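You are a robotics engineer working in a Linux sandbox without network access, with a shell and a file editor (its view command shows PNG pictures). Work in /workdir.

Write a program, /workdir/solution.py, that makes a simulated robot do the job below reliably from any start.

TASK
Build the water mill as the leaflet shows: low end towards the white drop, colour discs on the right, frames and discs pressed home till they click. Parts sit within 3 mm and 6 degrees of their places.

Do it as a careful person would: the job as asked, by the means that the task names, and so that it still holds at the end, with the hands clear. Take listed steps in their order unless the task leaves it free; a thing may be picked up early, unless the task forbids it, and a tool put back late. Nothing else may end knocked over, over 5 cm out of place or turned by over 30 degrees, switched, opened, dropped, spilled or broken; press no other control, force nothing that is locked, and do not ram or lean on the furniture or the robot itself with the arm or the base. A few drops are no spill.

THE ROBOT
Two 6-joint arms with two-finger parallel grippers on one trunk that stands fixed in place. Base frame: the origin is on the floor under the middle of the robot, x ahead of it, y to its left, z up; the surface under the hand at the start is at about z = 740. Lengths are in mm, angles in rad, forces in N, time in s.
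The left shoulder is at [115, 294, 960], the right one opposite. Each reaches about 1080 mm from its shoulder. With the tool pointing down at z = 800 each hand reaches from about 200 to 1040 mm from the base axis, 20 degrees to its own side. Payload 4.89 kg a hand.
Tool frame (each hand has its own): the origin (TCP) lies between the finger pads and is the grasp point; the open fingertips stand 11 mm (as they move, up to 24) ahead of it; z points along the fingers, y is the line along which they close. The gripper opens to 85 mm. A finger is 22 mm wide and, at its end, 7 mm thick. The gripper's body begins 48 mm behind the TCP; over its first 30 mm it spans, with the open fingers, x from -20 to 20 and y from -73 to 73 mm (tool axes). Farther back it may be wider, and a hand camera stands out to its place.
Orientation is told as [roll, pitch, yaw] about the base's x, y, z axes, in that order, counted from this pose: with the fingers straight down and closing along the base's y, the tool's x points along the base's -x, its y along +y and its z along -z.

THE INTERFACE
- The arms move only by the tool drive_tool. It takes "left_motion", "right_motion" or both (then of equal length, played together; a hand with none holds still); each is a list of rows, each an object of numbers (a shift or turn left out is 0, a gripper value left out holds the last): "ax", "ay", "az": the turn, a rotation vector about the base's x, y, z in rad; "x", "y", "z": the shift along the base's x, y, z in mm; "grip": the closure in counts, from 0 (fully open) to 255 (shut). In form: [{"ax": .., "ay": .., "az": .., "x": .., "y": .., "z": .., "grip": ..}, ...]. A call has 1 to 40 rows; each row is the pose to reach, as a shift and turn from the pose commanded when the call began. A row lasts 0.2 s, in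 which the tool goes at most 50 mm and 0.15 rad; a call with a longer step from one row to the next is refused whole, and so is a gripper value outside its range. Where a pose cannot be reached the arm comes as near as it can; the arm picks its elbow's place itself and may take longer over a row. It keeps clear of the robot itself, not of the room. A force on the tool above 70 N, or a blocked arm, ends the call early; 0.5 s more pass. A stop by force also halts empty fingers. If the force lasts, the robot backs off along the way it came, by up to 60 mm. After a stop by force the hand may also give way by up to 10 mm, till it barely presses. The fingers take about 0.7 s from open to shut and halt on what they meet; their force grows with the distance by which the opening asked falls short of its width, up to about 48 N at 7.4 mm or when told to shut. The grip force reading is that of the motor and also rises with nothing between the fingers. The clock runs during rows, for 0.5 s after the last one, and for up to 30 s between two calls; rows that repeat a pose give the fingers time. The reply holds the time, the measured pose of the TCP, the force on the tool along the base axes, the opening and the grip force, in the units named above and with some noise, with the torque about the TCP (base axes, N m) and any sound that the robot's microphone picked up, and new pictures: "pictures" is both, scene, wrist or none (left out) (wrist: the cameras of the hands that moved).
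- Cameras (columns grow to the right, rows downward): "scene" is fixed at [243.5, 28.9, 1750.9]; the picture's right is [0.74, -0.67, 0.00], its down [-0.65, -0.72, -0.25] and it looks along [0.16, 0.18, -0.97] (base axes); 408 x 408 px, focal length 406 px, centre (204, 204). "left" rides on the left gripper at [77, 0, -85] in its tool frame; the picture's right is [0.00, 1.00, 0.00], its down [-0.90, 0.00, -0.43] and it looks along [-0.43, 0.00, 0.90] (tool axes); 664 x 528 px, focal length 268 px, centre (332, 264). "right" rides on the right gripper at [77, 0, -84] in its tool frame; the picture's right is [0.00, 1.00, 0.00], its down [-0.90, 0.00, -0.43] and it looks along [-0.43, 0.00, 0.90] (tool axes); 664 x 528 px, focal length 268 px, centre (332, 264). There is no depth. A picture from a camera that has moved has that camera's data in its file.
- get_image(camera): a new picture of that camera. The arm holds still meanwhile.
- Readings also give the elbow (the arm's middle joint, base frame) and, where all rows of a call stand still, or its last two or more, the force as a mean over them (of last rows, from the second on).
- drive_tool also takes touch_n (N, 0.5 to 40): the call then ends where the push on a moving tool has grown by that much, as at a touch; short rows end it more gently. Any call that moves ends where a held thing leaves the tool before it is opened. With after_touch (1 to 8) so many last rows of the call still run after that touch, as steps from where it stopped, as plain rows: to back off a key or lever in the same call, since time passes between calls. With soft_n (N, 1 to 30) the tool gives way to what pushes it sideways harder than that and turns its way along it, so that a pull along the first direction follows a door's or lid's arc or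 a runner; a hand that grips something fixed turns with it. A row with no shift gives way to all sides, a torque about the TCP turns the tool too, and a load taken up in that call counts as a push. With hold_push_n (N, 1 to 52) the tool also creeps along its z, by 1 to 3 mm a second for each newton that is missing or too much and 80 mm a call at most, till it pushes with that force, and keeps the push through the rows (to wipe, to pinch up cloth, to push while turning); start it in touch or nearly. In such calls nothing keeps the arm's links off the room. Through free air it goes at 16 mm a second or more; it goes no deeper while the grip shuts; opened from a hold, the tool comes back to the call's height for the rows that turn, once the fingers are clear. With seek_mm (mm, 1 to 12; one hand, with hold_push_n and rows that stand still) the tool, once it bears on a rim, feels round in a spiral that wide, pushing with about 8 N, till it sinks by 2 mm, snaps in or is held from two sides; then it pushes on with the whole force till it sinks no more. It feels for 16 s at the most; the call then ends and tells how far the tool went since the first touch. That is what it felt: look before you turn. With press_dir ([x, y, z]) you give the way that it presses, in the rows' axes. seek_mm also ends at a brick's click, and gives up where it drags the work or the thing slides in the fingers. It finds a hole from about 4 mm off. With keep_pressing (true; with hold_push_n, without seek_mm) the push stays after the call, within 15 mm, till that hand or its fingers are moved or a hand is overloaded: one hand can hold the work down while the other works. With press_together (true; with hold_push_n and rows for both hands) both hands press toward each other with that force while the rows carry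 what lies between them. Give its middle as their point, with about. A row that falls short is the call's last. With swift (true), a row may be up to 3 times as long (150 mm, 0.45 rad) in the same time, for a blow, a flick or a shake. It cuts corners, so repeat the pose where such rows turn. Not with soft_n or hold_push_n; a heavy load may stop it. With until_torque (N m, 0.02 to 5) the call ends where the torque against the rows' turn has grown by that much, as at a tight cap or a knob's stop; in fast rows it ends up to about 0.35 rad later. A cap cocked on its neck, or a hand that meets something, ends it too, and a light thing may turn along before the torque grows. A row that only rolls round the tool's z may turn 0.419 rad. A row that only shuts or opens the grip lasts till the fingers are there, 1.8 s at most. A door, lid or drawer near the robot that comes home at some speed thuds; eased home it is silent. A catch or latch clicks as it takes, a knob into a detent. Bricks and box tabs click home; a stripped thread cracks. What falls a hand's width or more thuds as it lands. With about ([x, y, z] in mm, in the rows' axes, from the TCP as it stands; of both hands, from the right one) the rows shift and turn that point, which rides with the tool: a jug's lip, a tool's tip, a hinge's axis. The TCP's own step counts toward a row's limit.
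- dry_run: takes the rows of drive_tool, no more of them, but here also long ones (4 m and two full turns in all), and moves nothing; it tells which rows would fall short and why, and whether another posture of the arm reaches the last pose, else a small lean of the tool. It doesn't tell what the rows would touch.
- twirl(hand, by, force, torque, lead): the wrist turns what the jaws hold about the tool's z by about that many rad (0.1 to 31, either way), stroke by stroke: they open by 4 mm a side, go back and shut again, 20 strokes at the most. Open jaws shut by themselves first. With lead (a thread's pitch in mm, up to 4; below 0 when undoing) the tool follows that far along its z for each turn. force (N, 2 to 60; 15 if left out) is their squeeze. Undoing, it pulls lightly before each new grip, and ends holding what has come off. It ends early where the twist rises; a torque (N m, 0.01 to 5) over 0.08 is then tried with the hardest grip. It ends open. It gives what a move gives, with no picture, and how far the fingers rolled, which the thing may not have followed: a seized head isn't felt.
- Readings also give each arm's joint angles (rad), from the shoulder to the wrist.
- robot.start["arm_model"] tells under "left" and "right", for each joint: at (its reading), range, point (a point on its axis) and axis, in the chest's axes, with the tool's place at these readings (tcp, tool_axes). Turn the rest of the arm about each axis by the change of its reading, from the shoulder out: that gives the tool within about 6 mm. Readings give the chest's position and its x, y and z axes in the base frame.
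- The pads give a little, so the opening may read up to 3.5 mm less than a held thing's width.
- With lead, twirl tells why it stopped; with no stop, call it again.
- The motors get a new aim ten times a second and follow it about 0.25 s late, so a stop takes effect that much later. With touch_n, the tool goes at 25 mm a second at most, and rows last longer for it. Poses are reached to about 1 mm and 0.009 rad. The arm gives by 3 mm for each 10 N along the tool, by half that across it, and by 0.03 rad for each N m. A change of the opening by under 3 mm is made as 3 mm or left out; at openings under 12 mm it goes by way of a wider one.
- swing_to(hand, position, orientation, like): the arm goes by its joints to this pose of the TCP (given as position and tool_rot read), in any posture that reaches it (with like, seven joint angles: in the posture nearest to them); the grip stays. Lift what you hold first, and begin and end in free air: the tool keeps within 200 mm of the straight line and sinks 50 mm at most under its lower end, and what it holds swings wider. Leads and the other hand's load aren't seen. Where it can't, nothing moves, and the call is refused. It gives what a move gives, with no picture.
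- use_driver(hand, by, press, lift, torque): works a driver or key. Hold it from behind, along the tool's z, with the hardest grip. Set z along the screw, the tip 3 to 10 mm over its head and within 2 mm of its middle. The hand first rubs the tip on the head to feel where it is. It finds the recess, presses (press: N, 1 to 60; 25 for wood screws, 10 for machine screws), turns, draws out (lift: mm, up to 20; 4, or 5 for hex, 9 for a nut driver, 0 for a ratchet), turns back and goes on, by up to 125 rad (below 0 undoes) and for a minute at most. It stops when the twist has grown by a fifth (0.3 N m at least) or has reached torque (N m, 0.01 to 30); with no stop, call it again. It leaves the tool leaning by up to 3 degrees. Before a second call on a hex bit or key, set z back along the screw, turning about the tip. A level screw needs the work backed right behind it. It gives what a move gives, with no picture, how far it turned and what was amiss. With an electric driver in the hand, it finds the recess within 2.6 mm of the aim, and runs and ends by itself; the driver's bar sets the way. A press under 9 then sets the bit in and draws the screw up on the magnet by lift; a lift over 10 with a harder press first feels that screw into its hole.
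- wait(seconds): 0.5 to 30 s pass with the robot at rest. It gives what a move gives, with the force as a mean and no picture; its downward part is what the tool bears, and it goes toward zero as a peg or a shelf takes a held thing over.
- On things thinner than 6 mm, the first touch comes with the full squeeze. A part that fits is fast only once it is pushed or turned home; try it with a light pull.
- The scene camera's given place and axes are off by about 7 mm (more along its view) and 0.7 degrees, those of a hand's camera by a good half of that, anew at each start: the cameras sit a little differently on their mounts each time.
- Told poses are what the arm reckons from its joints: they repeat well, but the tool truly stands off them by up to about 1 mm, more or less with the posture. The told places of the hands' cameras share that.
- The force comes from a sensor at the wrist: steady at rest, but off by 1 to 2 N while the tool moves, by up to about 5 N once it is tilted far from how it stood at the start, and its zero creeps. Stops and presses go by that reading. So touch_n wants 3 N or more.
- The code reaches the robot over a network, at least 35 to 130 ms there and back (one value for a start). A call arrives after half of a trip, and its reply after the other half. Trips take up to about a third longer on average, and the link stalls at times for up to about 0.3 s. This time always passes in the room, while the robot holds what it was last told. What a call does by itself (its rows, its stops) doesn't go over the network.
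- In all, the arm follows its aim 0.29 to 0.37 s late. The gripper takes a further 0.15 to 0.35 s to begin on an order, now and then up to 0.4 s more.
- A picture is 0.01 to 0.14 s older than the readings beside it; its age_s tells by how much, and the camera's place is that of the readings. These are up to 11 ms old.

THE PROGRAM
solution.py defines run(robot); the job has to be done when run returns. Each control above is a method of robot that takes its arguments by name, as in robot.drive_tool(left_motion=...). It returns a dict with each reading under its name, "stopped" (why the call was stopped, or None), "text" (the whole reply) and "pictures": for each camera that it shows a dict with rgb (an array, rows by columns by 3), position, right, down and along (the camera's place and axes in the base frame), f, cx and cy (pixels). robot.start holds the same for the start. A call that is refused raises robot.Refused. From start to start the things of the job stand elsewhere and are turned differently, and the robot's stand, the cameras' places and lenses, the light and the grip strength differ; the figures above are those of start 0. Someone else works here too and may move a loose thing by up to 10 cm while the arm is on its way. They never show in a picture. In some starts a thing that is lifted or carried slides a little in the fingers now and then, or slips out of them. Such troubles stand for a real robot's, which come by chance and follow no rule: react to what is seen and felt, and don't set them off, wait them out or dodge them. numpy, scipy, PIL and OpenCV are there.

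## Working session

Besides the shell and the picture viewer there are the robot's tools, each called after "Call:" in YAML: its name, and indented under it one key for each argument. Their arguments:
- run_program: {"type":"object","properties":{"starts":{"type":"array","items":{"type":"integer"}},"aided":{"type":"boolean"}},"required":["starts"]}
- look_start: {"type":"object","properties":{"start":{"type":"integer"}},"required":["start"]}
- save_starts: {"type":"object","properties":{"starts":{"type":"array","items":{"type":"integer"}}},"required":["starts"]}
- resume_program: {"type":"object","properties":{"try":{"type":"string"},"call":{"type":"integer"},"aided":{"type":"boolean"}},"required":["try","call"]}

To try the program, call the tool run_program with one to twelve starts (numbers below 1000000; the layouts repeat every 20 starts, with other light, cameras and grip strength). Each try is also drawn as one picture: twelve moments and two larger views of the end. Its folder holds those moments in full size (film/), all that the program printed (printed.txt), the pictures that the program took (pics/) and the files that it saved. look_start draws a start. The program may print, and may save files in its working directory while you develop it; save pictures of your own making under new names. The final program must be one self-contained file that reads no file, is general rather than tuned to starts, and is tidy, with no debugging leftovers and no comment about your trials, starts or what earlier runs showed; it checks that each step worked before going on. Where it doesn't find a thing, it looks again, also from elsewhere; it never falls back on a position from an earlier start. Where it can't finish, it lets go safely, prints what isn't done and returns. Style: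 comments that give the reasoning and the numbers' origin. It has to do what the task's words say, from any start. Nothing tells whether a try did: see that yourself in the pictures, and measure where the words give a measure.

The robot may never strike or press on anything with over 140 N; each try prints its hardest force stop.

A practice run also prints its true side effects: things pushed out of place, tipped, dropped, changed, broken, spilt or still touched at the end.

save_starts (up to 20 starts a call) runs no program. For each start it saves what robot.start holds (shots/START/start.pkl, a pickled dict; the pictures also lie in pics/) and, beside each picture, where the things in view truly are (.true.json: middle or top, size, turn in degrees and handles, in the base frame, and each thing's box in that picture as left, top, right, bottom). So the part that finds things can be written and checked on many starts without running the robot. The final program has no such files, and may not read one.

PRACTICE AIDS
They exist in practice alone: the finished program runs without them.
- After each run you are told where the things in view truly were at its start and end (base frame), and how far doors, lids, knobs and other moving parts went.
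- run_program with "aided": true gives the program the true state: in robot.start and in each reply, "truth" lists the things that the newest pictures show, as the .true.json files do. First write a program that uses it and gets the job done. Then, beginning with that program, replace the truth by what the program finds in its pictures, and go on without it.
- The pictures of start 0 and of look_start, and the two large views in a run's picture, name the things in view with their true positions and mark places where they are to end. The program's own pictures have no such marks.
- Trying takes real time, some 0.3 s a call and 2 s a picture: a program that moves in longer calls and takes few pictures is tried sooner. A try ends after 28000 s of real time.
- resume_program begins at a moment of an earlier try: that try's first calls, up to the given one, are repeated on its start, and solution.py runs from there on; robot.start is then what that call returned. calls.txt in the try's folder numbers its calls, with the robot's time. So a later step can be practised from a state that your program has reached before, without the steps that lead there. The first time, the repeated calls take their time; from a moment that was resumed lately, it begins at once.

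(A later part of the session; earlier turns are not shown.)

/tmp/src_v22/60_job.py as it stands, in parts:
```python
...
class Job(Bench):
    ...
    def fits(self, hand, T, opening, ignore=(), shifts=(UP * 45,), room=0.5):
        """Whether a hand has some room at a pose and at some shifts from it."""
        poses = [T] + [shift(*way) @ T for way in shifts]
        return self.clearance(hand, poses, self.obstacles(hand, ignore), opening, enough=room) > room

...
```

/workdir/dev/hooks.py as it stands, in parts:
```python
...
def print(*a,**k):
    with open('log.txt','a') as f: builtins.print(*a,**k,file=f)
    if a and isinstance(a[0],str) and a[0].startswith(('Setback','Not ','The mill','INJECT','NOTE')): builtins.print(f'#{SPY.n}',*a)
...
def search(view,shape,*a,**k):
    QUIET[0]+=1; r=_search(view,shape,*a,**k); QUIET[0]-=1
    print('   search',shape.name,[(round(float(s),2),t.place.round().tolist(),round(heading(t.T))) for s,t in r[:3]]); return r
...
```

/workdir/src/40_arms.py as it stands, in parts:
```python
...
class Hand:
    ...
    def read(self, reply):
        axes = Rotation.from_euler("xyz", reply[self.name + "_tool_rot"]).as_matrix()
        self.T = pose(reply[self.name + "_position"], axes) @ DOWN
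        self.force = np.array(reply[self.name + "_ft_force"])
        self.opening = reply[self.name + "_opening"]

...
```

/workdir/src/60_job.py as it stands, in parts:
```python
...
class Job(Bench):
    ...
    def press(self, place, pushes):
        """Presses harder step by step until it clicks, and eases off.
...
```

```bash
cd /workdir && cat > dev/st2.py <<'EOF'
import glob,re,numpy as np
np.set_printoptions(suppress=True,precision=2,linewidth=200)
def P(l):
    m=re.search(r'-> \[(.*?)\] \[(.*?)\]',l); return np.array(m[1].split()+m[2].split(),float)
def local(b,f):
    a=np.radians(b[5]); d=f[:2]-b[:2]; 
    if abs(b[5])>90: a+=np.pi
    r=np.array([d[0]*np.cos(a)+d[1]*np.sin(a),-d[0]*np.sin(a)+d[1]*np.cos(a)])
    if abs(b[5])>90: r[0]*=-1
    return r
R=[]
for d in sorted(glob.glob('runs/0[45]*')):
    try: L=open(d+'/log.txt').read()
    except: continue
    S=L.split('===== ')[1:]
    if len(S)<4 or [s[:6] for s in S[:3]]!=['first ','first ','second'] or any('Setback' in s or 'INJECT' in s for s in S[:3]): continue
    fb=lambda s:[P(l) for l in s.split('\n') if l.startswith('   fit basin')]
    ff=lambda s:[P(l) for l in s.split('\n') if l.startswith('   fit frame')]
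    tilt,seat1b=fb(S[0])[-1],fb(S[0])[-2]; press=fb(S[1])[-1]; f1=ff(S[0])[-2]; f2=ff(S[2])[-2]
    n=len(re.findall(r"l 19r \{'touch_n': 5\}",S[2]))
    r=np.r_[local(seat1b,f1),local(tilt,f1),local(tilt,f2),local(press,f2),press[:2]-tilt[:2],press[5]-tilt[5],n]; R.append(r)
    if n>1: print(d,r)
R=np.array(R); print(len(R)); print('f1 same pic | f1 vs tilt | f2 vs tilt | f2 vs press | press-tilt'); print(np.median(R,0)); print(R.std(0))
EOF
python3 dev/st2.py; grep -n "SLOT\|FRAME_X\|def leaflet" src/*.py | head; sed -n 1,153p src/55_grips.py
```

```text
runs/046_start71 [ 11.5  -52.45  10.78 -52.63  10.73  49.84  11.55  52.34  -0.3   -2.6    0.46   2.  ]
runs/056_start91 [ 12.48 -51.92  12.1  -52.1   12.01  51.85  11.94  52.4    0.4   -0.6    0.34   2.  ]
runs/057_start104 [ 11.23 -52.4   10.51 -52.52  11.95  49.27  12.22  51.51   0.    -2.3    0.27   2.  ]
36
f1 same pic | f1 vs tilt | f2 vs tilt | f2 vs press | press-tilt
[ 12.11 -52.3   11.81 -52.41  12.84  50.89  12.24  52.19   0.7   -1.2    0.19   1.  ]
[0.4  0.22 0.45 0.3  0.97 0.84 0.45 0.44 0.72 0.75 0.09 0.28]
src/20_shapes.py:116:SLOT_X, SLOT_Y = 12.0, 52.0         # middles of the two slots
src/20_shapes.py:117:BASIN_FLOOR, SLOT_FLOOR, SLOT_TOP = 3.0, 8.0, 25.0
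src/20_shapes.py:133:    for y in (-SLOT_Y, SLOT_Y):
src/20_shapes.py:134:        pieces += well((SLOT_X, y), (80.8, 11.6), (75.5, 6.4), BASIN_FLOOR, SLOT_TOP, "blue")
src/20_shapes.py:139:    blocks = [box(SLOT_X - 81, SLOT_X + 81, y - 12, y + 12, 0, SLOT_TOP) for y in (-SLOT_Y, SLOT_Y)]
src/20_shapes.py:182:    for y in (-SLOT_Y, SLOT_Y):
src/55_grips.py:82:             BRIDGE: [((a, s * SLOT_Y, 9), y, 20) for s in both for a in (-25, 35)]         # rails
src/55_grips.py:126:def leaflet():
src/55_grips.py:131:    slots = [shift(SLOT_X, y, SLOT_FLOOR) for y in (SLOT_Y, -SLOT_Y)]
src/55_grips.py:132:    axles = [shift(SLOT_X + x, 0, SLOT_FLOOR + floor + AXLE_RADIUS) for x, floor, _ in NOTCHES]
# --------------------------------------------------------- grips and places

class Grip:
    """The tool's pose T in a part's axes, the width held, and the openings to come and go with."""

    def __init__(self, tip, axes, width, opening, parting):
        self.T = shift(*tip) @ axes @ shift(z=-tip_ahead(width))
        self.width, self.opening, self.parting = width, opening, parting

    def balls(self):
        return gripper_balls(self.T, self.opening)


HORNS = ((-1.7, FRAME_TOP, 26.4), (50.2, FRAME_TOP, 51.3), (-67.2, NOTCHES[0][2], 17.3))   # x, top, width


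def frame_grips(leans=(55, 50, 45, 40, 35, 30, 25, 62, 70, 80, 90, 12, 0), horns=HORNS[:2]):
    """By a horn beside the upper notch, one finger in the notch.

    The wall behind the rack leaves the wrist no room for a grip by the faces. The
    front horn is above the frame's centre of mass. Only a finger's last 10 mm are
    thin enough for the notch, and only close to the horn, so the hand is set
    0.85 mm off the horn's middle, 8 mm beyond its top corner. The more the tool
    leans, the further the pads reach down the horn: 12 mm at 55 degrees, the most
    at which it still passes over the other frame. The rest are for fallen frames.
    """
    grips = []
    for (x, top, width), lean, side in itertools.product(horns, leans, (1, -1)):
        axes = leaning(lean, 90 * side)
        # The pads stay off the notch's floor and short of the far face, the holders off the near one.
        lower = np.interp(lean, (55, 66, 105, 135), (3, 6, 6.9, 2.1))
        depth = np.interp(lean, (90, 135), (7.8, -1.2))
        tip = apply(shift(x, -6 * side, top - 2) @ axes, (lower, 0, depth))
        # Between 25 and 45 degrees, a camera on top would see the frame edge on.
        for spin in (180, 0) if lean > 45 else (0, 180):
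            grips.append(Grip(tip, axes @ spun("z", spin), width, width + 3.1, width + 3.1))
    return grips


def wheel_grips():
    """By the side plates, the fingertips 4 mm short of the hub."""
    return [Grip(apply(axes, (0, 0, -12)), axes, 2 * WHEEL_HALF, 62, 54)
            for spin in (0, 180) for lean in (0, 15, -15, 30, -30, 42, -42)
            for axes in [leaning(lean, 0, spin)]]


def disc_grips(leans=(55, 61, 49, 42, 35, 28), side=np.eye(4)):
    """By the rim, the fingers' lowest corners 1 mm above the tray.

    The more the tool leans here, the more upright it is once the disc is turned
    on edge. The camera is on the upper side, where it looks at the face.
    """
    grips = []
    for lean, towards in itertools.product(leans, sorted(range(-90, 270, 15), key=lambda a: abs(a - 90))):
        axes = side @ spun("z", towards) @ shift(2, 0, 1) @ leaning(lean, 0, 180)
        grips.append(Grip(apply(axes, (11, 0, 0)), pose(axes=axes[:3, :3]), 2 * DISC_RADIUS, 64, 60))
    return grips


def block_grips(x, y, floor, towards, width, spare=16):
    """Across an upright block or wall, the fingers' lowest corners just above `floor`."""
    return [Grip((x, y, floor + 11 * abs(np.sin(np.radians(lean)))), leaning(lean, towards, spin),
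                 width, width + spare, width + 12)
            for lean in (0, 12, -12, 24, -24, 36, -36, 48, -48, 60, -60) for spin in (0, 180)]


def pinches(point, closing, width):
    """From all round a closing direction (a turn of y), the fingertips 6 mm beyond a point."""
    return [Grip(apply(shift(*point) @ axes, (0, 0, 6)), axes, width, width + 16, width + 14)
            for angle in range(0, 360, 15) for spin in (0, 180)
            for axes in [closing @ spun("y", angle) @ spun("z", spin)]]


@functools.cache
def spare_grips(shape):
    """Grips that cannot put a part into the mill, but can lift it or hold it for the other hand."""
    x, y, z, both = spun("z", 90), np.eye(4), spun("x", 90), (1, -1)
    spots = {FRAME: [((a, 0, b), y, 12) for a, b in ((57, 70), (0, 18), (57, 18), (-57, 18), (57, 120))],
             WHEEL: [((0, -62, 0), x, 10)] + [((0, s * 35, 0), x, 16) for s in both],       # axle, hubs
             DISC: [(apply(T, (16, 0, 8)), T @ z, DISC_THICK) for a in range(0, 360, 45) for T in [spun("z", a)]],
             BRIDGE: [((a, s * SLOT_Y, 9), y, 20) for s in both for a in (-25, 35)]         # rails
             + [((-20, s * b, 38.5), x, 54) for s in both for b in (0, 50)]                 # deck
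             + [((-15, s * 54, 20.75), z, 41.5) for s in both],                             # sides
             HOPPER: [((0, 0, 8), x, 20), ((0, 0, 8), y, 20)] + [((0, s * 38, 62), x, 56) for s in both],
             STRAINER: [((0, 0, 27), y, 14), ((0, 0, 27), x, 26)] + [((0, b, 2), x, 49) for b in (-36, 0, 36)]}
    grips = [grip for spot in spots[shape] for grip in pinches(*spot)]
    if shape is FRAME:
        grips += frame_grips((105, 120, 135)) + frame_grips((90, 70, 105, 120, 135), HORNS[2:])
        # Last of all by the pin, which the fingers can get at from all round.
        grips += [Grip(apply(shift(PIN_X, 0, FRAME_TOP + 12.5) @ axes, (0, 0, 6)), axes, 7.6, 22, 20)
                  for lean in (90, 70) for towards in range(0, 360, 15) for spin in (0, 180)
                  for axes in [leaning(lean, towards, spin)]]
    elif shape is DISC:
        grips += disc_grips((0, 15)) + disc_grips((45, 55, 30, 0), shift(z=DISC_THICK) @ spun("x", 180))
    itself = Obstacles(shape.blocks)
    return [grip for grip in grips if itself.distance(grip.balls) > -2.5]


def rests(shape):
    """The ways in which a part may be set down on a flat place, the upright one first."""
    if shape is DISC:
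        return [np.eye(4)] + [spun("x", 90) @ spun("z", angle) for angle in range(0, 360, 15)]
    if shape is HOPPER:     # it lies on a face of its funnel
        return [spun("x", 53.5), spun("x", -53.5), spun("y", 71.6), spun("y", -71.6)]
    if shape in (BRIDGE, STRAINER):
        return [np.eye(4)] + [spun(axis, angle) for axis in "xy" for angle in (90, -90)]
    return [np.eye(4)]


class Place:
    """Where a part goes in the mill's axes, and how.

    `goals` are the poses that are all the same to the mill. The part comes from
    the direction `way` and may first meet the mill `entry` mm before its goal.
    """

    def __init__(self, name, shape, grips, goals, entry, way=UP):
        self.name, self.shape, self.grips = name, shape, grips
        self.goals, self.entry, self.way = goals, entry, np.array(way, float)
        self.exit = UP * 45 if self.way @ UP else self.way * 25 + UP * 15     # for the open hand
        self.clicks = shape in (FRAME, DISC)
        self.thing, self.presses = None, 0


def leaflet():
    """The places of the parts, in the leaflet's order."""
    def turns(T, axis, degrees):
        return [T @ spun(axis, angle) for angle in range(0, 360, degrees)]

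    slots = [shift(SLOT_X, y, SLOT_FLOOR) for y in (SLOT_Y, -SLOT_Y)]
    axles = [shift(SLOT_X + x, 0, SLOT_FLOOR + floor + AXLE_RADIUS) for x, floor, _ in NOTCHES]
    bridge = shift(SLOT_X + PIN_X - HOLE_X, 0, SLOT_FLOOR + FRAME_TOP)
    hopper = bridge @ shift(COLLAR_X, 0, COLLAR_TOP - HOPPER_NECK)
    places = [Place(f"{which} frame", FRAME, frame_grips(), slots, SLOT_TOP - SLOT_FLOOR)
              for which in ("first", "second")]
    places += [Place(f"{which} wheel", WHEEL, wheel_grips(), turns(axle, "y", 15), top - floor + 3)
               for which, axle, (_, floor, top) in zip(("lower", "upper"), axles, NOTCHES)]
    places += [Place(f"{which} disc", DISC, disc_grips(),
                     turns(axle @ shift(y=LONG_END + DISC_BORE) @ spun("x", 90), "z", 15), DISC_BORE, (0, -1, 0))
               for which, axle in zip(("lower", "upper"), axles)]
    by_collar = block_grips(COLLAR_X, 0, 43, 0, 34) + block_grips(COLLAR_X, 0, 43, 90, 34)
    by_rim = block_grips(0, 0, HOPPER_TOP - 16, 90, 56)
    for x, y, towards in ((0, 49, 0), (0, -49, 0), (27, 0, 90), (-27, 0, 90)):
        by_rim += block_grips(x, y, HOPPER_TOP - 15, towards, 2)
    by_tab = block_grips(0, 0, TAB_TOP - 22, 0, 14, 20) + block_grips(0, 0, TAB_TOP - 18, 90, 26)
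    return places + [
        Place("bridge", BRIDGE, by_collar, [bridge], PIN_TOP - FRAME_TOP),
        Place("hopper", HOPPER, by_rim, turns(hopper, "z", 180), HOPPER_NECK),
        Place("strainer", STRAINER, by_tab, turns(hopper @ shift(z=STRAINER_SEAT), "z", 180),
              HOPPER_TOP - STRAINER_SEAT)]
```

```bash
cd /workdir && grep -nE "Setback|INJECT|RECOG|TAKE|=====|fit disc|search disc" runs/057_start104/log.txt | cut -c1-170 | sed -n 20,110p
```

```text
246:   search disc [(0.74, [500.0, 361.0, 745.0], 0), (0.73, [500.0, 361.0, 745.0], 0)]
247:   RECOGNISED disc 3 views near [496. 362. 753.] [498.  360.9 745. ] [0.   0.   0.09]
250:===== upper wheel cpu 28
260:   TAKE wheel [ 654.7 -100.5  784.5] [ 0.27 -0.    0.28] lean in part 0 dir [ 0.  0. -1.] world [-0.  0. -1.] w44.8
305:===== lower disc cpu 31
309:   fit disc sup 0.80 n 82 dx [ 0.19 -0.91 -1.05] [-0.03  0.02 -0.  ] -> [498.2 360.  743.9] [-0.03  0.02  0.09]
310:   search disc [(0.96, [498.0, 360.0, 744.0], 0)]
314:   TAKE disc [498.3 360.1 743.8] [-0.03  0.02 -0.  ] lean in part 55 dir [ 0.41  0.71 -0.57] world [ 0.41  0.71 -0.57] w48.0
319:   fit disc sup 0.92 n 77 dx [0.58 0.38 1.73] [-0.33 -2.74 -0.4 ] -> [532.3  55.8 813.2] [-93.09  29.93 179.96]
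323:   fit disc sup 0.83 n 86 dx [ 0.16 -0.    0.43] [-0.19 -0.01 -0.3 ] -> [530.1  73.8 815.2] [ -89.99   30.04 -179.34]
328:   fit disc sup 0.82 n 88 dx [ 0.1  -0.13 -0.2 ] [-0.02 -0.09 -0.06] -> [531.4  82.6 816. ] [ -90.1    30.01 -179.3 ]
332:   fit disc sup 0.89 n 84 dx [-0.12  0.05 -0.04] [-0.15 -0.03 -0.15] -> [531.2  89.9 815.8] [ -90.14   30.01 -179.14]
337:   fit disc sup 0.96 n 109 dx [ 0.32 -0.07  1.44] [-3.54  0.79  0.  ] -> [531.   89.2 816. ] [ -93.81   29.96 -179.97]
340:===== lower disc cpu 35
360:===== upper disc cpu 36
363:   fit disc sup 0.87 n 82 dx [ 4.17 -1.02 -1.11] [-0.04  0.01 -0.  ] -> [499.8 460.4 743.9] [-0.04  0.01 -0.  ]
367:   TAKE disc [499.8 460.4 743.9] [-0.04  0.01 -0.  ] lean in part 55 dir [ 0.    0.82 -0.57] world [-0.    0.82 -0.57] w48.0
369:INJECT drop of disc at [551. 302. 964.]
372:Setback: injected.
395:   search disc []
396:   RECOGNISED disc 3 views near [500. 460. 752.] [510.3 430.6 761.2] [-179.67    0.36   -0.35]
399:===== upper disc cpu 44
400:   TAKE disc [510.3 430.6 761.2] [-179.67    0.36   -0.35] None
405:   fit disc sup 0.96 n 48 dx [0.45 1.14 0.01] [-0.01 -0.    0.  ] -> [510.4 429.4 760.8] [-179.68    0.37   -0.35]
409:   TAKE disc [510.4 429.4 760.8] [-179.68    0.37   -0.35] lean in part 135 dir [ 0.18 -0.68  0.71] world [ 0.18  0.69 -0.7 ] w48.0
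412:   fit disc sup 0.86 n 36 dx [-2.05  0.45  2.23] [-0.18  2.84 -0.08] -> [510.8 429.9 783. ] [-176.99   -0.54   -0.44]
417:   fit disc sup 0.84 n 31 dx [-0.45  0.39  2.04] [-0.17  0.94 -0.08] -> [ 499.9  -42.3 1023.9] [-151.31   20.74 -175.12]
422:   TAKE disc [ 499.9  -42.3 1023.9] [-151.31   20.74 -175.12] lean in part 90 dir [0. 1. 0.] world [ 0.09  0.89 -0.45] w16.0
432:   fit disc sup 0.36 n 74 dx [-1.64  1.32 -0.37] [-0.31 -0.   -0.47] -> [ 495.1  -45.4 1013.1] [-29.79  39.36 -30.63]
433:   search disc []
434:   search disc []
435:   search disc []
436:   search disc []
437:   search disc []
438:   search disc []
439:   search disc []
440:   search disc []
441:   search disc []
442:   search disc []
443:   fit disc sup 0.34 n 73 dx [-1.67  1.26 -0.43] [-0.27 -0.   -0.46] -> [ 495.1  -45.4 1013.2] [-29.75  39.37 -30.64]
444:Setback: the disc is not where it was.
474:   search disc []
475:   RECOGNISED disc 3 views near [529. -18. 770.] [524.   -6.3 769.4] [93.81 -0.4   3.26]
478:===== upper disc cpu 58
479:   TAKE disc [524.   -6.3 769.4] [93.81 -0.4   3.26] None
483:   fit disc sup 0.41 n 59 dx [ 1.15  0.41 -0.  ] [-0.   -0.    0.05] -> [523.7  -7.4 769.5] [93.78 -0.39  3.21]
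484:Setback: the disc is not where it was.
509:   search disc []
510:   RECOGNISED disc 3 views near [525. -14. 769.] [524.2  -6.5 769.5] [93.24  0.03  2.9 ]
513:===== upper disc cpu 69
514:   TAKE disc [524.2  -6.5 769.5] [93.24  0.03  2.9 ] None
518:   fit disc sup 0.46 n 59 dx [ 1.08  0.18 -0.  ] [-0.    0.    0.05] -> [524.1  -7.6 769.5] [93.21  0.03  2.85]
519:Setback: the disc is not where it was.
544:   search disc []
545:   RECOGNISED disc 3 views near [525. -15. 769.] [524.1  -6.4 769.7] [93.6  -0.05  2.91]
548:===== upper disc cpu 80
549:   TAKE disc [524.1  -6.4 769.7] [93.6  -0.05  2.91] None
553:   fit disc sup 0.46 n 59 dx [ 1.    0.23 -0.  ] [-0.   -0.    0.05] -> [524.   -7.4 769.7] [93.58 -0.05  2.86]
554:Setback: the disc is not where it was.
579:   search disc []
580:   RECOGNISED disc 3 views near [525. -15. 769.] [524.1  -6.4 769.4] [93.6  -0.18  3.46]
583:===== upper disc cpu 89
584:   TAKE disc [524.1  -6.4 769.4] [93.6  -0.18  3.46] None
588:   fit disc sup 0.41 n 59 dx [ 0.99  0.56 -0.  ] [-0.   -0.    0.05] -> [523.7  -7.4 769.6] [93.57 -0.18  3.41]
589:Setback: the disc is not where it was.
614:   search disc []
615:   RECOGNISED disc 3 views near [525. -15. 769.] [524.2  -6.4 769.5] [93.11 -0.07  3.4 ]
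618:===== upper disc cpu 98
619:   TAKE disc [524.2  -6.4 769.5] [93.11 -0.07  3.4 ] None
623:   fit disc sup 0.45 n 58 dx [ 1.19  0.5  -0.  ] [-0.    0.    0.05] -> [523.9  -7.6 769.6] [93.08 -0.06  3.36]
624:Setback: the disc is not where it was.
649:   search disc []
650:   RECOGNISED disc 3 views near [525. -15. 769.] [524.2  -6.7 769.5] [93.12  0.32  3.18]
653:===== upper disc cpu 107
654:   TAKE disc [524.2  -6.7 769.5] [93.12  0.32  3.18] None
658:   fit disc sup 0.46 n 59 dx [ 1.07  0.41 -0.  ] [-0.    0.    0.06] -> [523.9  -7.8 769.6] [93.09  0.32  3.13]
659:Setback: the disc is not where it was.
684:   search disc []
685:   RECOGNISED disc 3 views near [525. -15. 769.] [523.9  -6.6 769.7] [93.26 -0.09  3.37]
688:===== upper disc cpu 116
689:   TAKE disc [523.9  -6.6 769.7] [93.26 -0.09  3.37] None
693:   fit disc sup 0.37 n 60 dx [ 0.86  0.17 -0.  ] [-0.   -0.    0.05] -> [523.8  -7.5 769.7] [93.24 -0.09  3.33]
694:Setback: the disc is not where it was.
719:   search disc []
720:   RECOGNISED disc 3 views near [524. -15. 769.] [524.2  -6.5 769.4] [93.89 -0.52  2.97]
723:===== upper disc cpu 124
724:   TAKE disc [524.2  -6.5 769.4] [93.89 -0.52  2.97] None
728:   fit disc sup 0.40 n 60 dx [ 0.88  0.57 -0.  ] [-0.    0.    0.06] -> [523.7  -7.4 769.6] [93.86 -0.52  2.93]
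729:Setback: the disc is not where it was.
754:   search disc []
755:   RECOGNISED disc 3 views near [525. -15. 769.] [524.1  -6.5 769.6] [93.1  -0.15  3.26]
```

```bash
cd /workdir && cat src/40_arms.py
```

```text
# ---------------------------------------------------------------------- arms

DOWN = pose(axes=np.diag([-1.0, 1.0, -1.0]))    # the tool at roll = pitch = yaw = 0
# The hand camera in the tool's axes, from the robot's description.
CAMERA = pose((77, 0, -85), np.array([[0, 1, 0], [-0.9018, 0, -0.4321], [-0.4321, 0, 0.9018]]).T)
FULL_OPENING = 85.0
# A hand stops only where its elbow and wrist are 0.38 rad from straight, and elbow and last joint 0.26 and
# 0.07 rad short of the ends of their ranges. To get from one such pose to the next, they may go nearer.
LEAST_BEND, MOST_BEND, MOST_ROLL, LEEWAY = 0.376, 2.606, 2.98, 0.12


def tip_ahead(opening):
    """How far the fingertips stand ahead of the TCP: they swing on 55.5 mm links."""
    return -31 + np.sqrt(55.5 ** 2 - (opening / 2 - 6.5) ** 2)


def give(T, force):
    """How far beyond what it rests on the tool has to aim, to press with a force.

    The arm gives more along the tool than across it; the mm for each newton are
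    measured ones, with the pads and the wrist's turn.
    """
    return 0.26 * force + 0.2 * (force @ T[:3, 2]) * T[:3, 2]


def leaning(lean, towards, spin=0.0):
    """A tool that points down, leaning by some degrees towards a heading.

    With no spin its camera is on the lower side and it closes level.
    """
    return spun("z", towards) @ spun("y", -lean) @ spun("z", spin) @ DOWN


def posture(side, T, leeway):
    """Joint angles and balls (x, y, z, radius) of an arm for a tool pose; None if it is out of reach.

    The link lengths are those of robot.start["arm_model"]; the elbow is up.
    `side` is -1 for the left arm and 1 for the right.
    """
    base, z = np.array([60, -420 * side, 960.0]), T[:3, 2]
    wrist = T[:3, 3] - 241.8 * z
    x, y = (wrist - base)[:2]
    if np.hypot(x, y) < 200:
        return None
    yaw = np.arctan2(y, x) - side * np.arcsin(134 / np.hypot(x, y))
    ahead = np.array([np.cos(yaw), np.sin(yaw), 0])
    left = np.array([-ahead[1], ahead[0], 0])
    inward, link = side * left, unit(np.cross(z, left))
    bend = wrist - 100 * link
    forearm_end = bend - 127 * inward
    x, y = (forearm_end - base) @ ahead, forearm_end[2] - base[2]
    q3 = np.arccos(np.clip((x * x + y * y - 425 ** 2 - 392 ** 2) / (2 * 425 * 392), -1, 1))
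    q6 = side * np.arctan2(link @ T[:3, 1], -link @ T[:3, 0])
    if max(LEAST_BEND - q3, q3 - MOST_BEND, 3 * (abs(q6) - MOST_ROLL)) > leeway or \
            abs(z @ left) > np.cos(LEAST_BEND - leeway):
        return None
    q2 = np.arctan2(x, y) - np.arctan2(392 * np.sin(q3), 425 + 392 * np.cos(q3))
    q4 = np.pi / 2 + q2 + q3 - np.arctan2(link @ ahead, link[2])
    angles = np.array([side * yaw, q2, q3, (q4 + 1.3) % (2 * np.pi) - 1.3, np.arccos(z @ inward), q6])
    elbow = base + 425 * (np.sin(q2) * ahead + np.cos(q2) * UP)
    # The links feel nothing of what they meet, so these radii are 4 to 5 mm more than those measured by touch.
    forearm = unit(forearm_end - elbow - 7 * inward)
    links = [(base + 138 * inward, elbow + 138 * inward, 62, 7),
             (elbow + 27 * inward, elbow + 147 * inward, 65, 3),
             (elbow + 7 * inward, forearm_end + 11 * forearm, 63, 11),
             (forearm_end - 10 * inward, bend, 49, 4),
             (bend - 25 * link, wrist, 44, 4),
             (wrist - 28 * z, wrist + 150 * z, 43, 6)]
    balls = [np.insert(np.linspace(a, b, count), 3, radius, axis=1) for a, b, radius, count in links]
    return angles, np.vstack(balls)


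def gripper_balls(T, opening):
    """Balls that cover the gripper and its camera."""
    half, tip = opening / 2, tip_ahead(opening)
    balls = [(0, 0, -70, 30), (77, 0, -85, 20), (50, 0, -100, 18)]
    for s in (-1, 1):
        balls += [(x, s * (half + 3.5), tip - back, 4) for x in (-7.5, 7.5) for back in (4, 14)]
        balls += [(x, s * (half + 7), tip - 27, 8) for x in (-5, 5)]
        balls += [(0, s * (half + 13), tip - 43, 15), (0, s * (half / 2 + 33), -42, 17),
                  (0, s * (half / 6 + 47), -62, 20)]
    balls = np.array(balls)
    return np.c_[apply(T, balls[:, :3]), balls[:, 3]]


def skin_balls(shape, T):
    return np.insert(apply(T, shape.skin), 3, 1, axis=1)


class Hand:
    """What is known of one hand: measured pose T, commanded pose `aim`, its load."""

    def __init__(self, name, reply):
        self.name, self.side = name, -1 if name == "left" else 1
        self.cast, self.mount = colour_cast([reply["pictures"][name]]), np.eye(4)
        self.load = self.hold = self.taken_at = self.width = self.parting = None
        self.read(reply)
        self.aim, self.samples, self.last_in_reach = self.T, 1, self.T
        self.caution = 0.0      # added to the arm's radii once it has touched something

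    def read(self, reply):
        axes = Rotation.from_euler("xyz", reply[self.name + "_tool_rot"]).as_matrix()
        self.T = pose(reply[self.name + "_position"], axes) @ DOWN
        self.force = np.array(reply[self.name + "_ft_force"])
        self.opening = reply[self.name + "_opening"]

    def track(self, sent):
        """Keeps `aim` up to date; `sent` is None if the robot changed it by itself.

        Rows count from the commanded pose, which is not told. The measured pose
        scatters round it by up to 1 mm, so free readings are averaged in.
        """
        if posture(self.side, self.aim, LEEWAY):
            self.last_in_reach = self.aim
        if sent is None:
            self.aim, self.samples = self.T, 1
            return
        self.aim = sent
        distance, angle = gap(self.T, sent)
        if distance < 2 and angle < 0.015 and norm(self.force) < 6:
            self.samples = min(self.samples + 1, 8)
            self.aim = blend(sent, self.T, 1 / self.samples)

    def carry(self, thing):
        """Notes how a thing sits in the fingers; None when it has been let go."""
        self.load, self.hold = thing, thing and inv(self.T) @ thing.T

    def fingers(self):
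        tip, half = tip_ahead(self.opening), self.opening / 2
        pads = [(box(-12, 12, s * (half - 1), s * (half + 12), tip - 60, tip + 1), "dark", None) for s in (-1, 1)]
        return Thing(Shape("fingers", pads), self.T)

    def pads(self):
        """The dark inner faces of the fingers; only their far and end edges show sharply."""
        tip, pieces = tip_ahead(self.opening), []
        outline = [(-11, tip - 32), (-11, tip - 2.5), (-8.5, tip), (8, tip), (8, tip - 32)]
        for side in (-1, 1):
            y = side * self.opening / 2
            pieces += [(prism(outline, 1, y, y + 0.1 * side), "dark", 0),
                       (box(7, 9, y - 0.5, y + 0.5, tip - 33, tip + 1), "dark", None),
                       (box(-12, 9, y - 0.5, y + 0.5, tip - 33, tip - 31), "dark", None)]
        return Thing(Shape("pads", pieces, "dark", spacing=1.0), self.T)

    def can_follow(self, poses):
        """Whether no joint jumps along a path, as it would past the end of its range."""
        arms = [posture(self.side, T, LEEWAY) for T in poses]
        return None not in arms and np.abs(np.diff([angles for angles, _ in arms], axis=0)).max() < 0.7

    def balls(self, T, opening=None, laden=True, leeway=0.0):
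        """The balls of arm, gripper and load at a pose; None if it is out of reach."""
        arm = posture(self.side, T, leeway)
        if arm is None:
            return None
        balls = [arm[1] + (0, 0, 0, self.caution), gripper_balls(T, self.opening if opening is None else opening)]
        if laden and self.load:
            balls.append(skin_balls(self.load.shape, T @ self.hold))
        return np.vstack(balls)


def blend(A, B, share):
    """The pose a share of the way from A to B."""
    axes = turn(share * turn_of(B[:3, :3] @ A[:3, :3].T)) @ A[:3, :3]
    return pose(A[:3, 3] + share * (B[:3, 3] - A[:3, 3]), axes)


def line(A, B, pace=40.0, swing=0.13):
    """Rows straight from A to B, of at most `pace` mm and `swing` rad each."""
    distance, angle = gap(A, B)
    count = max(1, int(np.ceil(max(distance / pace, angle / swing))))
    return [blend(A, B, (k + 1) / count) for k in range(count)]


def sweep(A, B, extra_turns, pace):
    """Rows from A to B that tip the tool's z the short way and roll it either way."""
    across = np.cross(A[:3, 2], B[:3, 2])
    tilt = unit(across) * np.arctan2(norm(across), A[:3, 2] @ B[:3, 2])
    roll = turn_of((turn(tilt) @ A[:3, :3]).T @ B[:3, :3])[2]
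    roll -= extra_turns * 2 * np.pi * np.sign(roll)
    count = max(1, int(np.ceil(max(gap(A, B)[0] / pace, np.hypot(norm(tilt), roll) / 0.14))))
    return [pose(A[:3, 3] + t * (B[:3, 3] - A[:3, 3]), turn(t * tilt) @ A[:3, :3] @ turn([0, 0, t * roll]))
            for t in np.arange(1, count + 1) / count]


def room_between(a, b):
    """The least distance between two sets of balls."""
    return (norm(a[:, None, :3] - b[:, :3], axis=2) - a[:, 3:] - b[:, 3]).min()


class Obstacles:
    """Convex blocks and balls, to measure an arm's distance from."""

    def __init__(self, blocks, balls=None):
        self.blocks, self.planes, self.balls = blocks, np.vstack(blocks), balls
        self.starts = np.cumsum([0] + [len(block) for block in blocks[:-1]])

    def distance(self, balls):
        """The least distance of some balls; -inf for None, a pose out of reach."""
        if balls is None:
            return -np.inf
        heights = balls[:, :3] @ self.planes[:, :3].T + self.planes[:, 3]
        least = (np.maximum.reduceat(heights, self.starts, axis=1) - balls[:, 3:]).min()
        return least if self.balls is None else min(least, room_between(balls, self.balls))

    def let_pass(self, stations, margin, ends=(np.inf, np.inf)):
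        """Whether balls that move through some stations keep a margin all the way.

        At the two ends they need only keep `ends`, and a quarter more for each mm
        further on. No step is so long that they could jump a thin wall.
        """
        if any(balls is None for balls in stations):
            return False
        lengths = [norm(b - a, axis=1).max() + 1e-3 for a, b in zip(stations, stations[1:])]
        marks, gone = np.r_[0, np.cumsum(lengths)], 0.0
        while gone < marks[-1]:
            k = np.searchsorted(marks, gone, side="right") - 1
            balls = stations[k] + (gone - marks[k]) / lengths[k] * (stations[k + 1] - stations[k])
            needed = min(margin, ends[0] + gone / 4, ends[1] + (marks[-1] - gone) / 4)
            spare = self.distance(balls) - needed
            if spare < -1:
                return False
            gone += max(spare, 4.0)
        return True


class Rig:
    """Moves the hands, keeping them clear of the room, the things and each other."""

    MARGIN = 12.0   # kept free on the way; the arms cut corners by a few mm

    def __init__(self, robot):
        self.robot = robot
        self.left, self.right = Hand("left", robot.start), Hand("right", robot.start)
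        self.things, self.room, self.clicks = [], [], 0
        self.mill, self.lost = [], []   # the things that are built in; lost parts at their last known poses

    def forget(self, thing):
        self.things, self.mill = ([t for t in known if t is not thing] for known in (self.things, self.mill))
        self.lost.append(thing)

    def other(self, hand):
        return self.right if hand is self.left else self.left

    def obstacles(self, hand, ignore=()):
        blocks = list(self.room)
        for thing in self.things:
            if thing is not hand.load and thing not in ignore:
                blocks += thing.blocks()
        other = self.other(hand)
        balls = other.balls(other.T, laden=False, leeway=LEEWAY)
        return Obstacles(blocks, np.array([[*other.T[:3, 3], 250.0]]) if balls is None else balls)

    def rows(self, hand, poses, grip=None):
        rows, turned = [], np.zeros(3)
        for T in poses:
            # Past half a turn, the rotation vector has to go on growing rather than flip.
            short = turn_of(T[:3, :3] @ hand.aim[:3, :3].T)
            turned = min(short, short - 2 * np.pi * unit(short), key=lambda v: norm(v - turned))
            values = np.r_[T[:3, 3] - hand.aim[:3, 3], turned]
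            rows.append(dict(zip(("x", "y", "z", "ax", "ay", "az"), map(float, values))))
            if grip is not None:
                rows[-1]["grip"] = int(round(255 * (1 - np.clip(grip / FULL_OPENING, 0, 1))))
        return rows

    def drive(self, paths, grip=None, **options):
        """Plays poses for one or both hands ({hand: poses}); `grip` is an opening."""
        motions = {hand.name + "_motion": self.rows(hand, poses, grip) for hand, poses in paths.items()}
        try:
            reply = self.robot.drive_tool(**motions, **options)
        except self.robot.Refused as refusal:
            raise Trouble(f"a move was refused: {refusal}")
        for hand in (self.left, self.right):
            hand.read(reply)
        self.clicks += any(sound in str(reply.get("heard")) for sound in ("snap", "click"))
        for hand, poses in paths.items():
            # Only a force holds a hand far off its aim.
            astray = gap(hand.T, poses[-1])[0] > 8 and norm(hand.force) < 8
            own = astray or reply["stopped"] or "out of reach" in reply["text"]
            hand.track(None if own else poses[-1])
            if "blocked" in str(reply["stopped"]) or "leant on" in reply["text"]:
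                hand.caution = min(hand.caution + 5, 15)
        for hand in (hand for hand in paths if hand.load):
            load = hand.load
            load.T = hand.T @ hand.hold
            if "left the tool" in str(reply["stopped"]) or hand.opening < hand.width - 5:
                load.T = hand.taken_at      # it may have dropped back there
                self.forget(load)
                hand.carry(None)
                raise Trouble(f"the {load.shape.name} has left the fingers")
        return reply

    def follow(self, hand, poses, grip=None):
        """Plays a path through free air, and makes sure that the hand arrived."""
        for first in range(0, len(poses), 20):
            part = poses[first:first + 20]
            reply = self.drive({hand: part}, grip)
            if reply["stopped"] or gap(hand.T, part[-1])[0] > 6:
                hand.track(None)
                raise Trouble(f"the {hand.name} hand fell short: {reply['stopped'] or 'out of reach'}")

    def slide(self, hand, goal, pace=20.0):
        """Goes straight to a pose close by, on a way that the caller knows to be free."""
        self.follow(hand, line(hand.aim, goal, pace) + [goal])

    def feel(self, hand, goal, force, pace=5.0):
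        """Goes straight towards a pose until it touches with a force; tells if it did."""
        poses = line(hand.aim, goal, max(pace, gap(hand.aim, goal)[0] / 38))
        return bool(self.drive({hand: poses}, touch_n=force)["stopped"])

    def grip(self, hand, opening):
        self.drive({hand: [hand.aim] * 2}, opening)

    def reachable(self, hand, poses):
        """Asks the robot, which also knows where it would meet itself."""
        some = poses[::-1][::len(poses) // 30 + 1][::-1]
        try:
            text = self.robot.dry_run(**{hand.name + "_motion": self.rows(hand, some)})["text"]
        except self.robot.Refused:
            return False
        return "short" not in text

    def routes(self, hand, goal, opening, leeway):
        """Clear paths to a pose that go up, across and down; the lower and straighter ones first."""
        start, obstacles = hand.aim, self.obstacles(hand)
        pace = 35.0 if hand.load else 48.0

        def room(T):
            return obstacles.distance(hand.balls(T, opening, leeway=leeway))

        def passes(poses, *limits):
            return obstacles.let_pass([hand.balls(T, opening, leeway=leeway) for T in poses], *limits)

        if obstacles.distance(hand.balls(goal, opening)) < 0:
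            return
        # Straight down, the hand may pass as close to things as it ends; straight up, it goes as it came.
        close = min(room(start), 0), min(room(goal), 3)
        top, levels = max(start[2, 3], goal[2, 3]), [(start, goal)]
        rises = [(top + more - start[2, 3], top + more - goal[2, 3])
                 for more in (0, 15, 30, 45, 60, 80, 100, 125, 150, 180, 230)]
        # Far out the arm cannot get as high as close by, so the way across may have to slope.
        for first, last in rises + [(50, 0), (0, 50), (50, 50), (110, 0), (0, 110)]:
            A, B = shift(z=first) @ start, shift(z=last) @ goal
            if passes([start] + line(start, A), close[0]) and passes([B] + line(B, goal), close[1]):
                levels.append((A, B))
        # Without a straight way, go by a place nearer to the robot.
        middle = (start[:2, 3] + goal[:2, 3]) / 2
        for via, (A, B), extra_turns in itertools.product(
                (None, middle - [90, 0], (480, -120 * hand.side), (380, -250 * hand.side)), levels, (0, 1)):
            across = sweep(A, B, extra_turns, pace)
            if via is not None:
                across = detour(A, across, np.r_[via, max(A[2, 3], B[2, 3])], pace)
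            # The arm lags by a row or two, so it waits at the corners.
            up = line(start, A, pace) + [A, A] if A[2, 3] > start[2, 3] + 1 else []
            down = [B, B] + line(B, goal, pace) if B[2, 3] > goal[2, 3] + 1 else []
            path = up + across + down + [goal]
            if passes([A] + across, self.MARGIN, (room(A), room(B))) and hand.can_follow([start] + path):
                yield path

    def travel(self, hand, goal, opening=None):
        """Goes to a pose by a clear path, if need be with another opening; tells whether there was one."""
        if not posture(hand.side, hand.aim, LEEWAY):    # a short move has taken it to the edge of its reach
            self.slide(hand, hand.last_in_reach)
        paths = itertools.chain(self.routes(hand, goal, opening, 0.0), self.routes(hand, goal, opening, LEEWAY))
        for path in itertools.islice(paths, 4):
            if self.reachable(hand, path):
                if opening is not None and opening < hand.opening - 3:      # the path has no room for more
                    self.grip(hand, opening)
                self.follow(hand, path, opening)
                return True
        return False

    def work_free(self, hand):
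        """Takes a hemmed-in hand up and aside, each step to where it and its load have the most room."""
        obstacles, path = self.obstacles(hand), [hand.aim]
        steps = [shift(*10 * unit((x, y, 1))) for x, y in itertools.product((0, -1, 1, -3, 3), repeat=2)]

        def room(T):
            return obstacles.distance(hand.balls(T, leeway=LEEWAY))

        while room(path[-1]) < self.MARGIN and len(path) < 16:
            path.append(max((S @ path[-1] for S in steps), key=lambda T: room(T) + 0.3 * T[2, 3]))
        if len(path) > 1:
            self.follow(hand, path[1:] + path[-1:])

    def look(self, hand):
        picture = self.robot.get_image(camera=hand.name)["pictures"][hand.name]
        view = View(picture, hand.cast, hand.mount)
        view.hiders, view.pads = [self.left.fingers(), self.right.fingers()], hand.pads()
        return view

    def look_at(self, hand, point, sights):
        """A view of a point from the first sight (heading, elevation, distance) in reach."""
        obstacles = self.obstacles(hand)
        for (towards, elevation, distance), roll in itertools.product(sights, (0, 35, -35)):
            # The point goes 12 degrees off the picture's middle, away from the fingers.
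            sight = spun("z", towards) @ spun("y", 90 + elevation) @ spun("z", roll + 90)
            camera = shift(*point) @ sight @ shift(z=-distance) @ spun("x", -12)
            T = camera @ inv(CAMERA)
            if obstacles.distance(hand.balls(T, FULL_OPENING)) > self.MARGIN and self.travel(hand, T):
                if hand.opening < FULL_OPENING - 5:     # open fingers hide least
                    self.grip(hand, FULL_OPENING)
                return self.look(hand)
        return None


def detour(start, poses, via, pace):
    """The turns of a path, played along two straight legs through a place."""
    corners = np.array([start[:3, 3], via, poses[-1][:3, 3]])
    lengths = np.r_[0, np.cumsum(norm(np.diff(corners, axis=0), axis=1))]
    poses, count = [start] + poses, max(len(poses), int(np.ceil(lengths[-1] / pace)))
    path = []
    for t in np.arange(1, count + 1) / count:
        k = min(int(t * (len(poses) - 1)), len(poses) - 2)
        axes = blend(poses[k], poses[k + 1], t * (len(poses) - 1) - k)[:3, :3]
        path.append(pose([np.interp(t * lengths[-1], lengths, c) for c in corners.T], axes))
    return path
```

```bash
cd /workdir && cat > dev/st3.py <<'EOF'
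import glob,re
for d in sorted(glob.glob('runs/0[345]*')):
    try: L=open(d+'/log.txt').read().split('\n')
    except: continue
    seen=0
    for i,l in enumerate(L):
        if l.startswith('Setback') and 'not where it was' in l:
            k=i-1; fits=[]
            while k>0 and ' look ' not in L[k]:
                if L[k].startswith('   fit'): fits.append(' '.join(L[k].split()[1:6]))
                k-=1
            seen+=1
            if seen<4: print(d[5:],l[9:],fits[::-1])
EOF
python3 dev/st3.py; sed -n 1,110p src/20_shapes.py
```

```text
031_start17 the disc is not where it was. ['disc sup 0.48 n 89']
034_start42 the disc is not where it was. ['disc sup 0.46 n 48']
034_start47 the disc is not where it was. ['disc sup 0.06 n 35', 'basin sup 0.97 n 546', 'disc sup 0.03 n 34', 'basin sup 0.96 n 542']
034_start47 the hopper is not where it was. ['hopper sup 0.47 n 144']
034_start47 the hopper is not where it was. ['hopper sup 0.44 n 151']
041_start49 the disc is not where it was. ['disc sup 0.00 n 91']
044_start60 the wheel is not where it was. ['wheel sup 0.07 n 215']
044_start60 the disc is not where it was. ['disc sup 0.00 n 96']
044_start61 the mill is not where it was. ['frame sup 0.91 n 244', 'basin sup 0.14 n 184', 'frame sup 0.90 n 244', 'basin sup 0.14 n 184']
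044_start61 the bridge is not where it was. ['bridge sup 0.05 n 226']
044_start62 the strainer is not where it was. ['strainer sup 0.00 n 303']
044_start63 the strainer is not where it was. ['strainer sup 0.21 n 375']
044_start64 the strainer is not where it was. ['strainer sup 0.06 n 250']
044_start65 the wheel is not where it was. ['wheel sup 0.09 n 210']
044_start65 the wheel is not where it was. ['wheel sup 0.08 n 208']
044_start65 the strainer is not where it was. ['strainer sup 0.07 n 219']
045_start65 the strainer is not where it was. ['strainer sup 0.05 n 220']
046_start70 the strainer is not where it was. ['strainer sup 0.04 n 354']
046_start75 the strainer is not where it was. ['strainer sup 0.29 n 309']
046_start76 the strainer is not where it was. ['strainer sup 0.23 n 328']
048_start78 the bridge is not where it was. ['bridge sup 0.20 n 255']
048_start81 the frame is not where it was. ['frame sup 0.06 n 257']
056_start102 the disc is not where it was. ['disc sup 0.00 n 96']
056_start93 the frame is not where it was. ['frame sup 0.28 n 116']
056_start93 the frame is not where it was. ['frame sup 0.19 n 86']
056_start94 the strainer is not where it was. ['strainer sup 0.06 n 349']
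057_start104 the disc is not where it was. ['disc sup 0.36 n 74', 'disc sup 0.34 n 73']
057_start104 the disc is not where it was. ['disc sup 0.41 n 59']
057_start104 the disc is not where it was. ['disc sup 0.46 n 59']
# -------------------------------------------------------------------- shapes

class Shape:
    """A solid made of convex pieces, with points sampled along its edges.

    A piece is (corners, colour, radius of its edges); one without a radius hides
    what is behind it, but its edges are not looked for. `blocks` are a few convex
    hulls that cover the solid, for keeping the arms clear of it. Only a shape
    with a main `colour` can be searched for. A round one has an `axis` (0 to 2).
    """

    def __init__(self, name, pieces, colour=None, blocks=None, spacing=2.5, axis=None):
        self.name, self.colour, self.axis = name, colour, axis
        self.pieces = [corners for corners, _, _ in pieces]
        self.planes = [faces(corners) for corners in self.pieces]
        self.tints = np.array([tint for _, tint, _ in pieces] + ["nothing"])
        self.centres = np.array([corners.mean(0) for corners in self.pieces])
        self.radii = np.array([norm(c - c.mean(0), axis=1).max() for c in self.pieces])
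        self.blocks = [faces(corners) for corners in blocks] if blocks else self.planes
        self.corners = np.vstack(self.pieces)
        self.middle = (self.corners.min(0) + self.corners.max(0)) / 2
        self.radius = norm(self.corners - self.middle, axis=1).max()
        if colour:
            self._sample_edges(pieces, spacing)
            self._sample_inside([c for c, tint, radius in pieces if tint == colour and radius is not None])
            self.skin = spread(np.vstack([self.corners, self.points]), 70)
            # What makes up its patch of colour in a picture: all but a wheel's axle.
            self.patch_tints = (colour, "white") if colour == "pie" else (colour,)
            patch = np.vstack([c for c, tint, _ in pieces if tint in self.patch_tints])
            self.patch_points = np.vstack([spread(patch[ConvexHull(patch).vertices], 32), spread(self.inside, 16)])

    def _sample_edges(self, pieces, spacing):
        rows, colours = [], []
        for k, (corners, colour, radius) in enumerate(pieces):
            if radius is None:
                continue
            hull = ConvexHull(corners)
            for i, j in itertools.product(range(len(hull.simplices)), range(3)):
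                other = hull.neighbors[i, j]
                n1, n2 = hull.equations[i, :3], hull.equations[other, :3]
                if other < i or n1 @ n2 > 0.9999:
                    continue
                a, b = corners[np.delete(hull.simplices[i], j)]
                count = max(1, int(norm(b - a) / spacing))
                for t in (np.arange(count) + 0.5) / count:
                    rows.append(np.r_[a + t * (b - a), unit(b - a), n1, n2,
                                      radius * (n1 @ n2 < 0.85), k])
                    colours.append(colour)
        rows = np.array(rows)
        points, n1, n2, radius = rows[:, :3], rows[:, 6:9], rows[:, 9:12], rows[:, 12:13]
        cosine = (n1 * n2).sum(1, keepdims=True)
        # An edge where two pieces join is no edge of the solid.
        real = np.ones(len(rows), bool)
        for a, b in ((n1, n2), (n2, n1)):
            probe = points + 0.15 * a - 0.1 * unit(b - cosine * a)
            for k, planes in enumerate(self.planes):
                inside = (probe @ planes[:, :3].T + planes[:, 3] < 0).all(1)
                real &= ~inside | (rows[:, 13] == k)
        # A rounded edge is kept as the axis of its rounding.
        self.points = (points - radius * (n1 + n2) / (1 + cosine))[real]
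        self.tangents, self.n1, self.n2 = rows[real, 3:6], n1[real], n2[real]
        self.rounding, self.colours = radius[real], np.array(colours)[real]

    def _sample_inside(self, pieces):
        """Points in the solid's main colour, most of them close to its edges."""
        rng = np.random.default_rng(0)
        near_edges = (self.points - 0.7 * unit(self.n1 + self.n2))[self.colours == self.colour]
        corners = np.vstack(pieces)
        between = corners[rng.integers(len(corners), size=(2000, 2))]
        share = rng.random((2000, 1))
        between = between[:, 0] * share + between[:, 1] * (1 - share)
        solid = np.any([(between @ p[:, :3].T + p[:, 3] < 0).all(1) for p in self.planes], axis=0)
        self.inside = np.vstack([rng.permutation(near_edges)[:70], between[solid][:30]])

    def depth(self, eye, rays, shrink=0.0):
        """For each ray the t at which eye + t * ray first meets the solid, and its colour there."""
        first, piece = np.full(len(rays), np.inf), np.full(len(rays), -1)
        towards = self.centres - eye
        miss = (towards ** 2).sum(1) - (unit(rays) @ towards.T) ** 2
        near = miss < self.radii ** 2
        for k in np.flatnonzero(near.any(0)):
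            planes, i = self.planes[k], np.flatnonzero(near[:, k])
            slope = rays[i] @ planes[:, :3].T
            with np.errstate(divide="ignore", invalid="ignore"):
                t = -(planes[:, :3] @ eye + planes[:, 3] + shrink) / slope
            enter = np.where(slope < 0, t, 0).max(1)
            leave = np.where(slope >= 0, t, np.inf).min(1)
            hit = (enter < leave) & (enter < first[i])
            first[i[hit]], piece[i[hit]] = enter[hit], k
        return first, self.tints[piece]


def ring(outer, inner, low, high, colour, radius):
    """The pieces of a wall between two outlines."""
    return [(prism([outer[i - 1], outer[i], inner[i], inner[i - 1]], 2, low, high), colour, radius)
            for i in range(len(outer))]


def well(centre, outer, inner, low, high, colour):
    """The four walls round a rectangular hole, given by half sizes."""
    (a, b), (c, d) = outer, inner
    walls = [box(-a, a, -b, -d, low, high), box(-a, a, d, b, low, high),
             box(-a, -c, -d, d, low, high), box(c, a, -d, d, low, high)]
    return [(wall + [*centre, 0], colour, 0.3) for wall in walls]


def pan(half_x, half_y, wall, floor, top):
    """Blocks for a floor with a rim; the floor's lies 1.5 mm low, for fingers to work close to it."""
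    walls = well((0, 0), (half_x, half_y), (half_x - wall, half_y - wall), 0, top, None)
    return [corners for corners, _, _ in walls] + [box(-half_x, half_x, -half_y, half_y, 0, floor - 1.5)]
```

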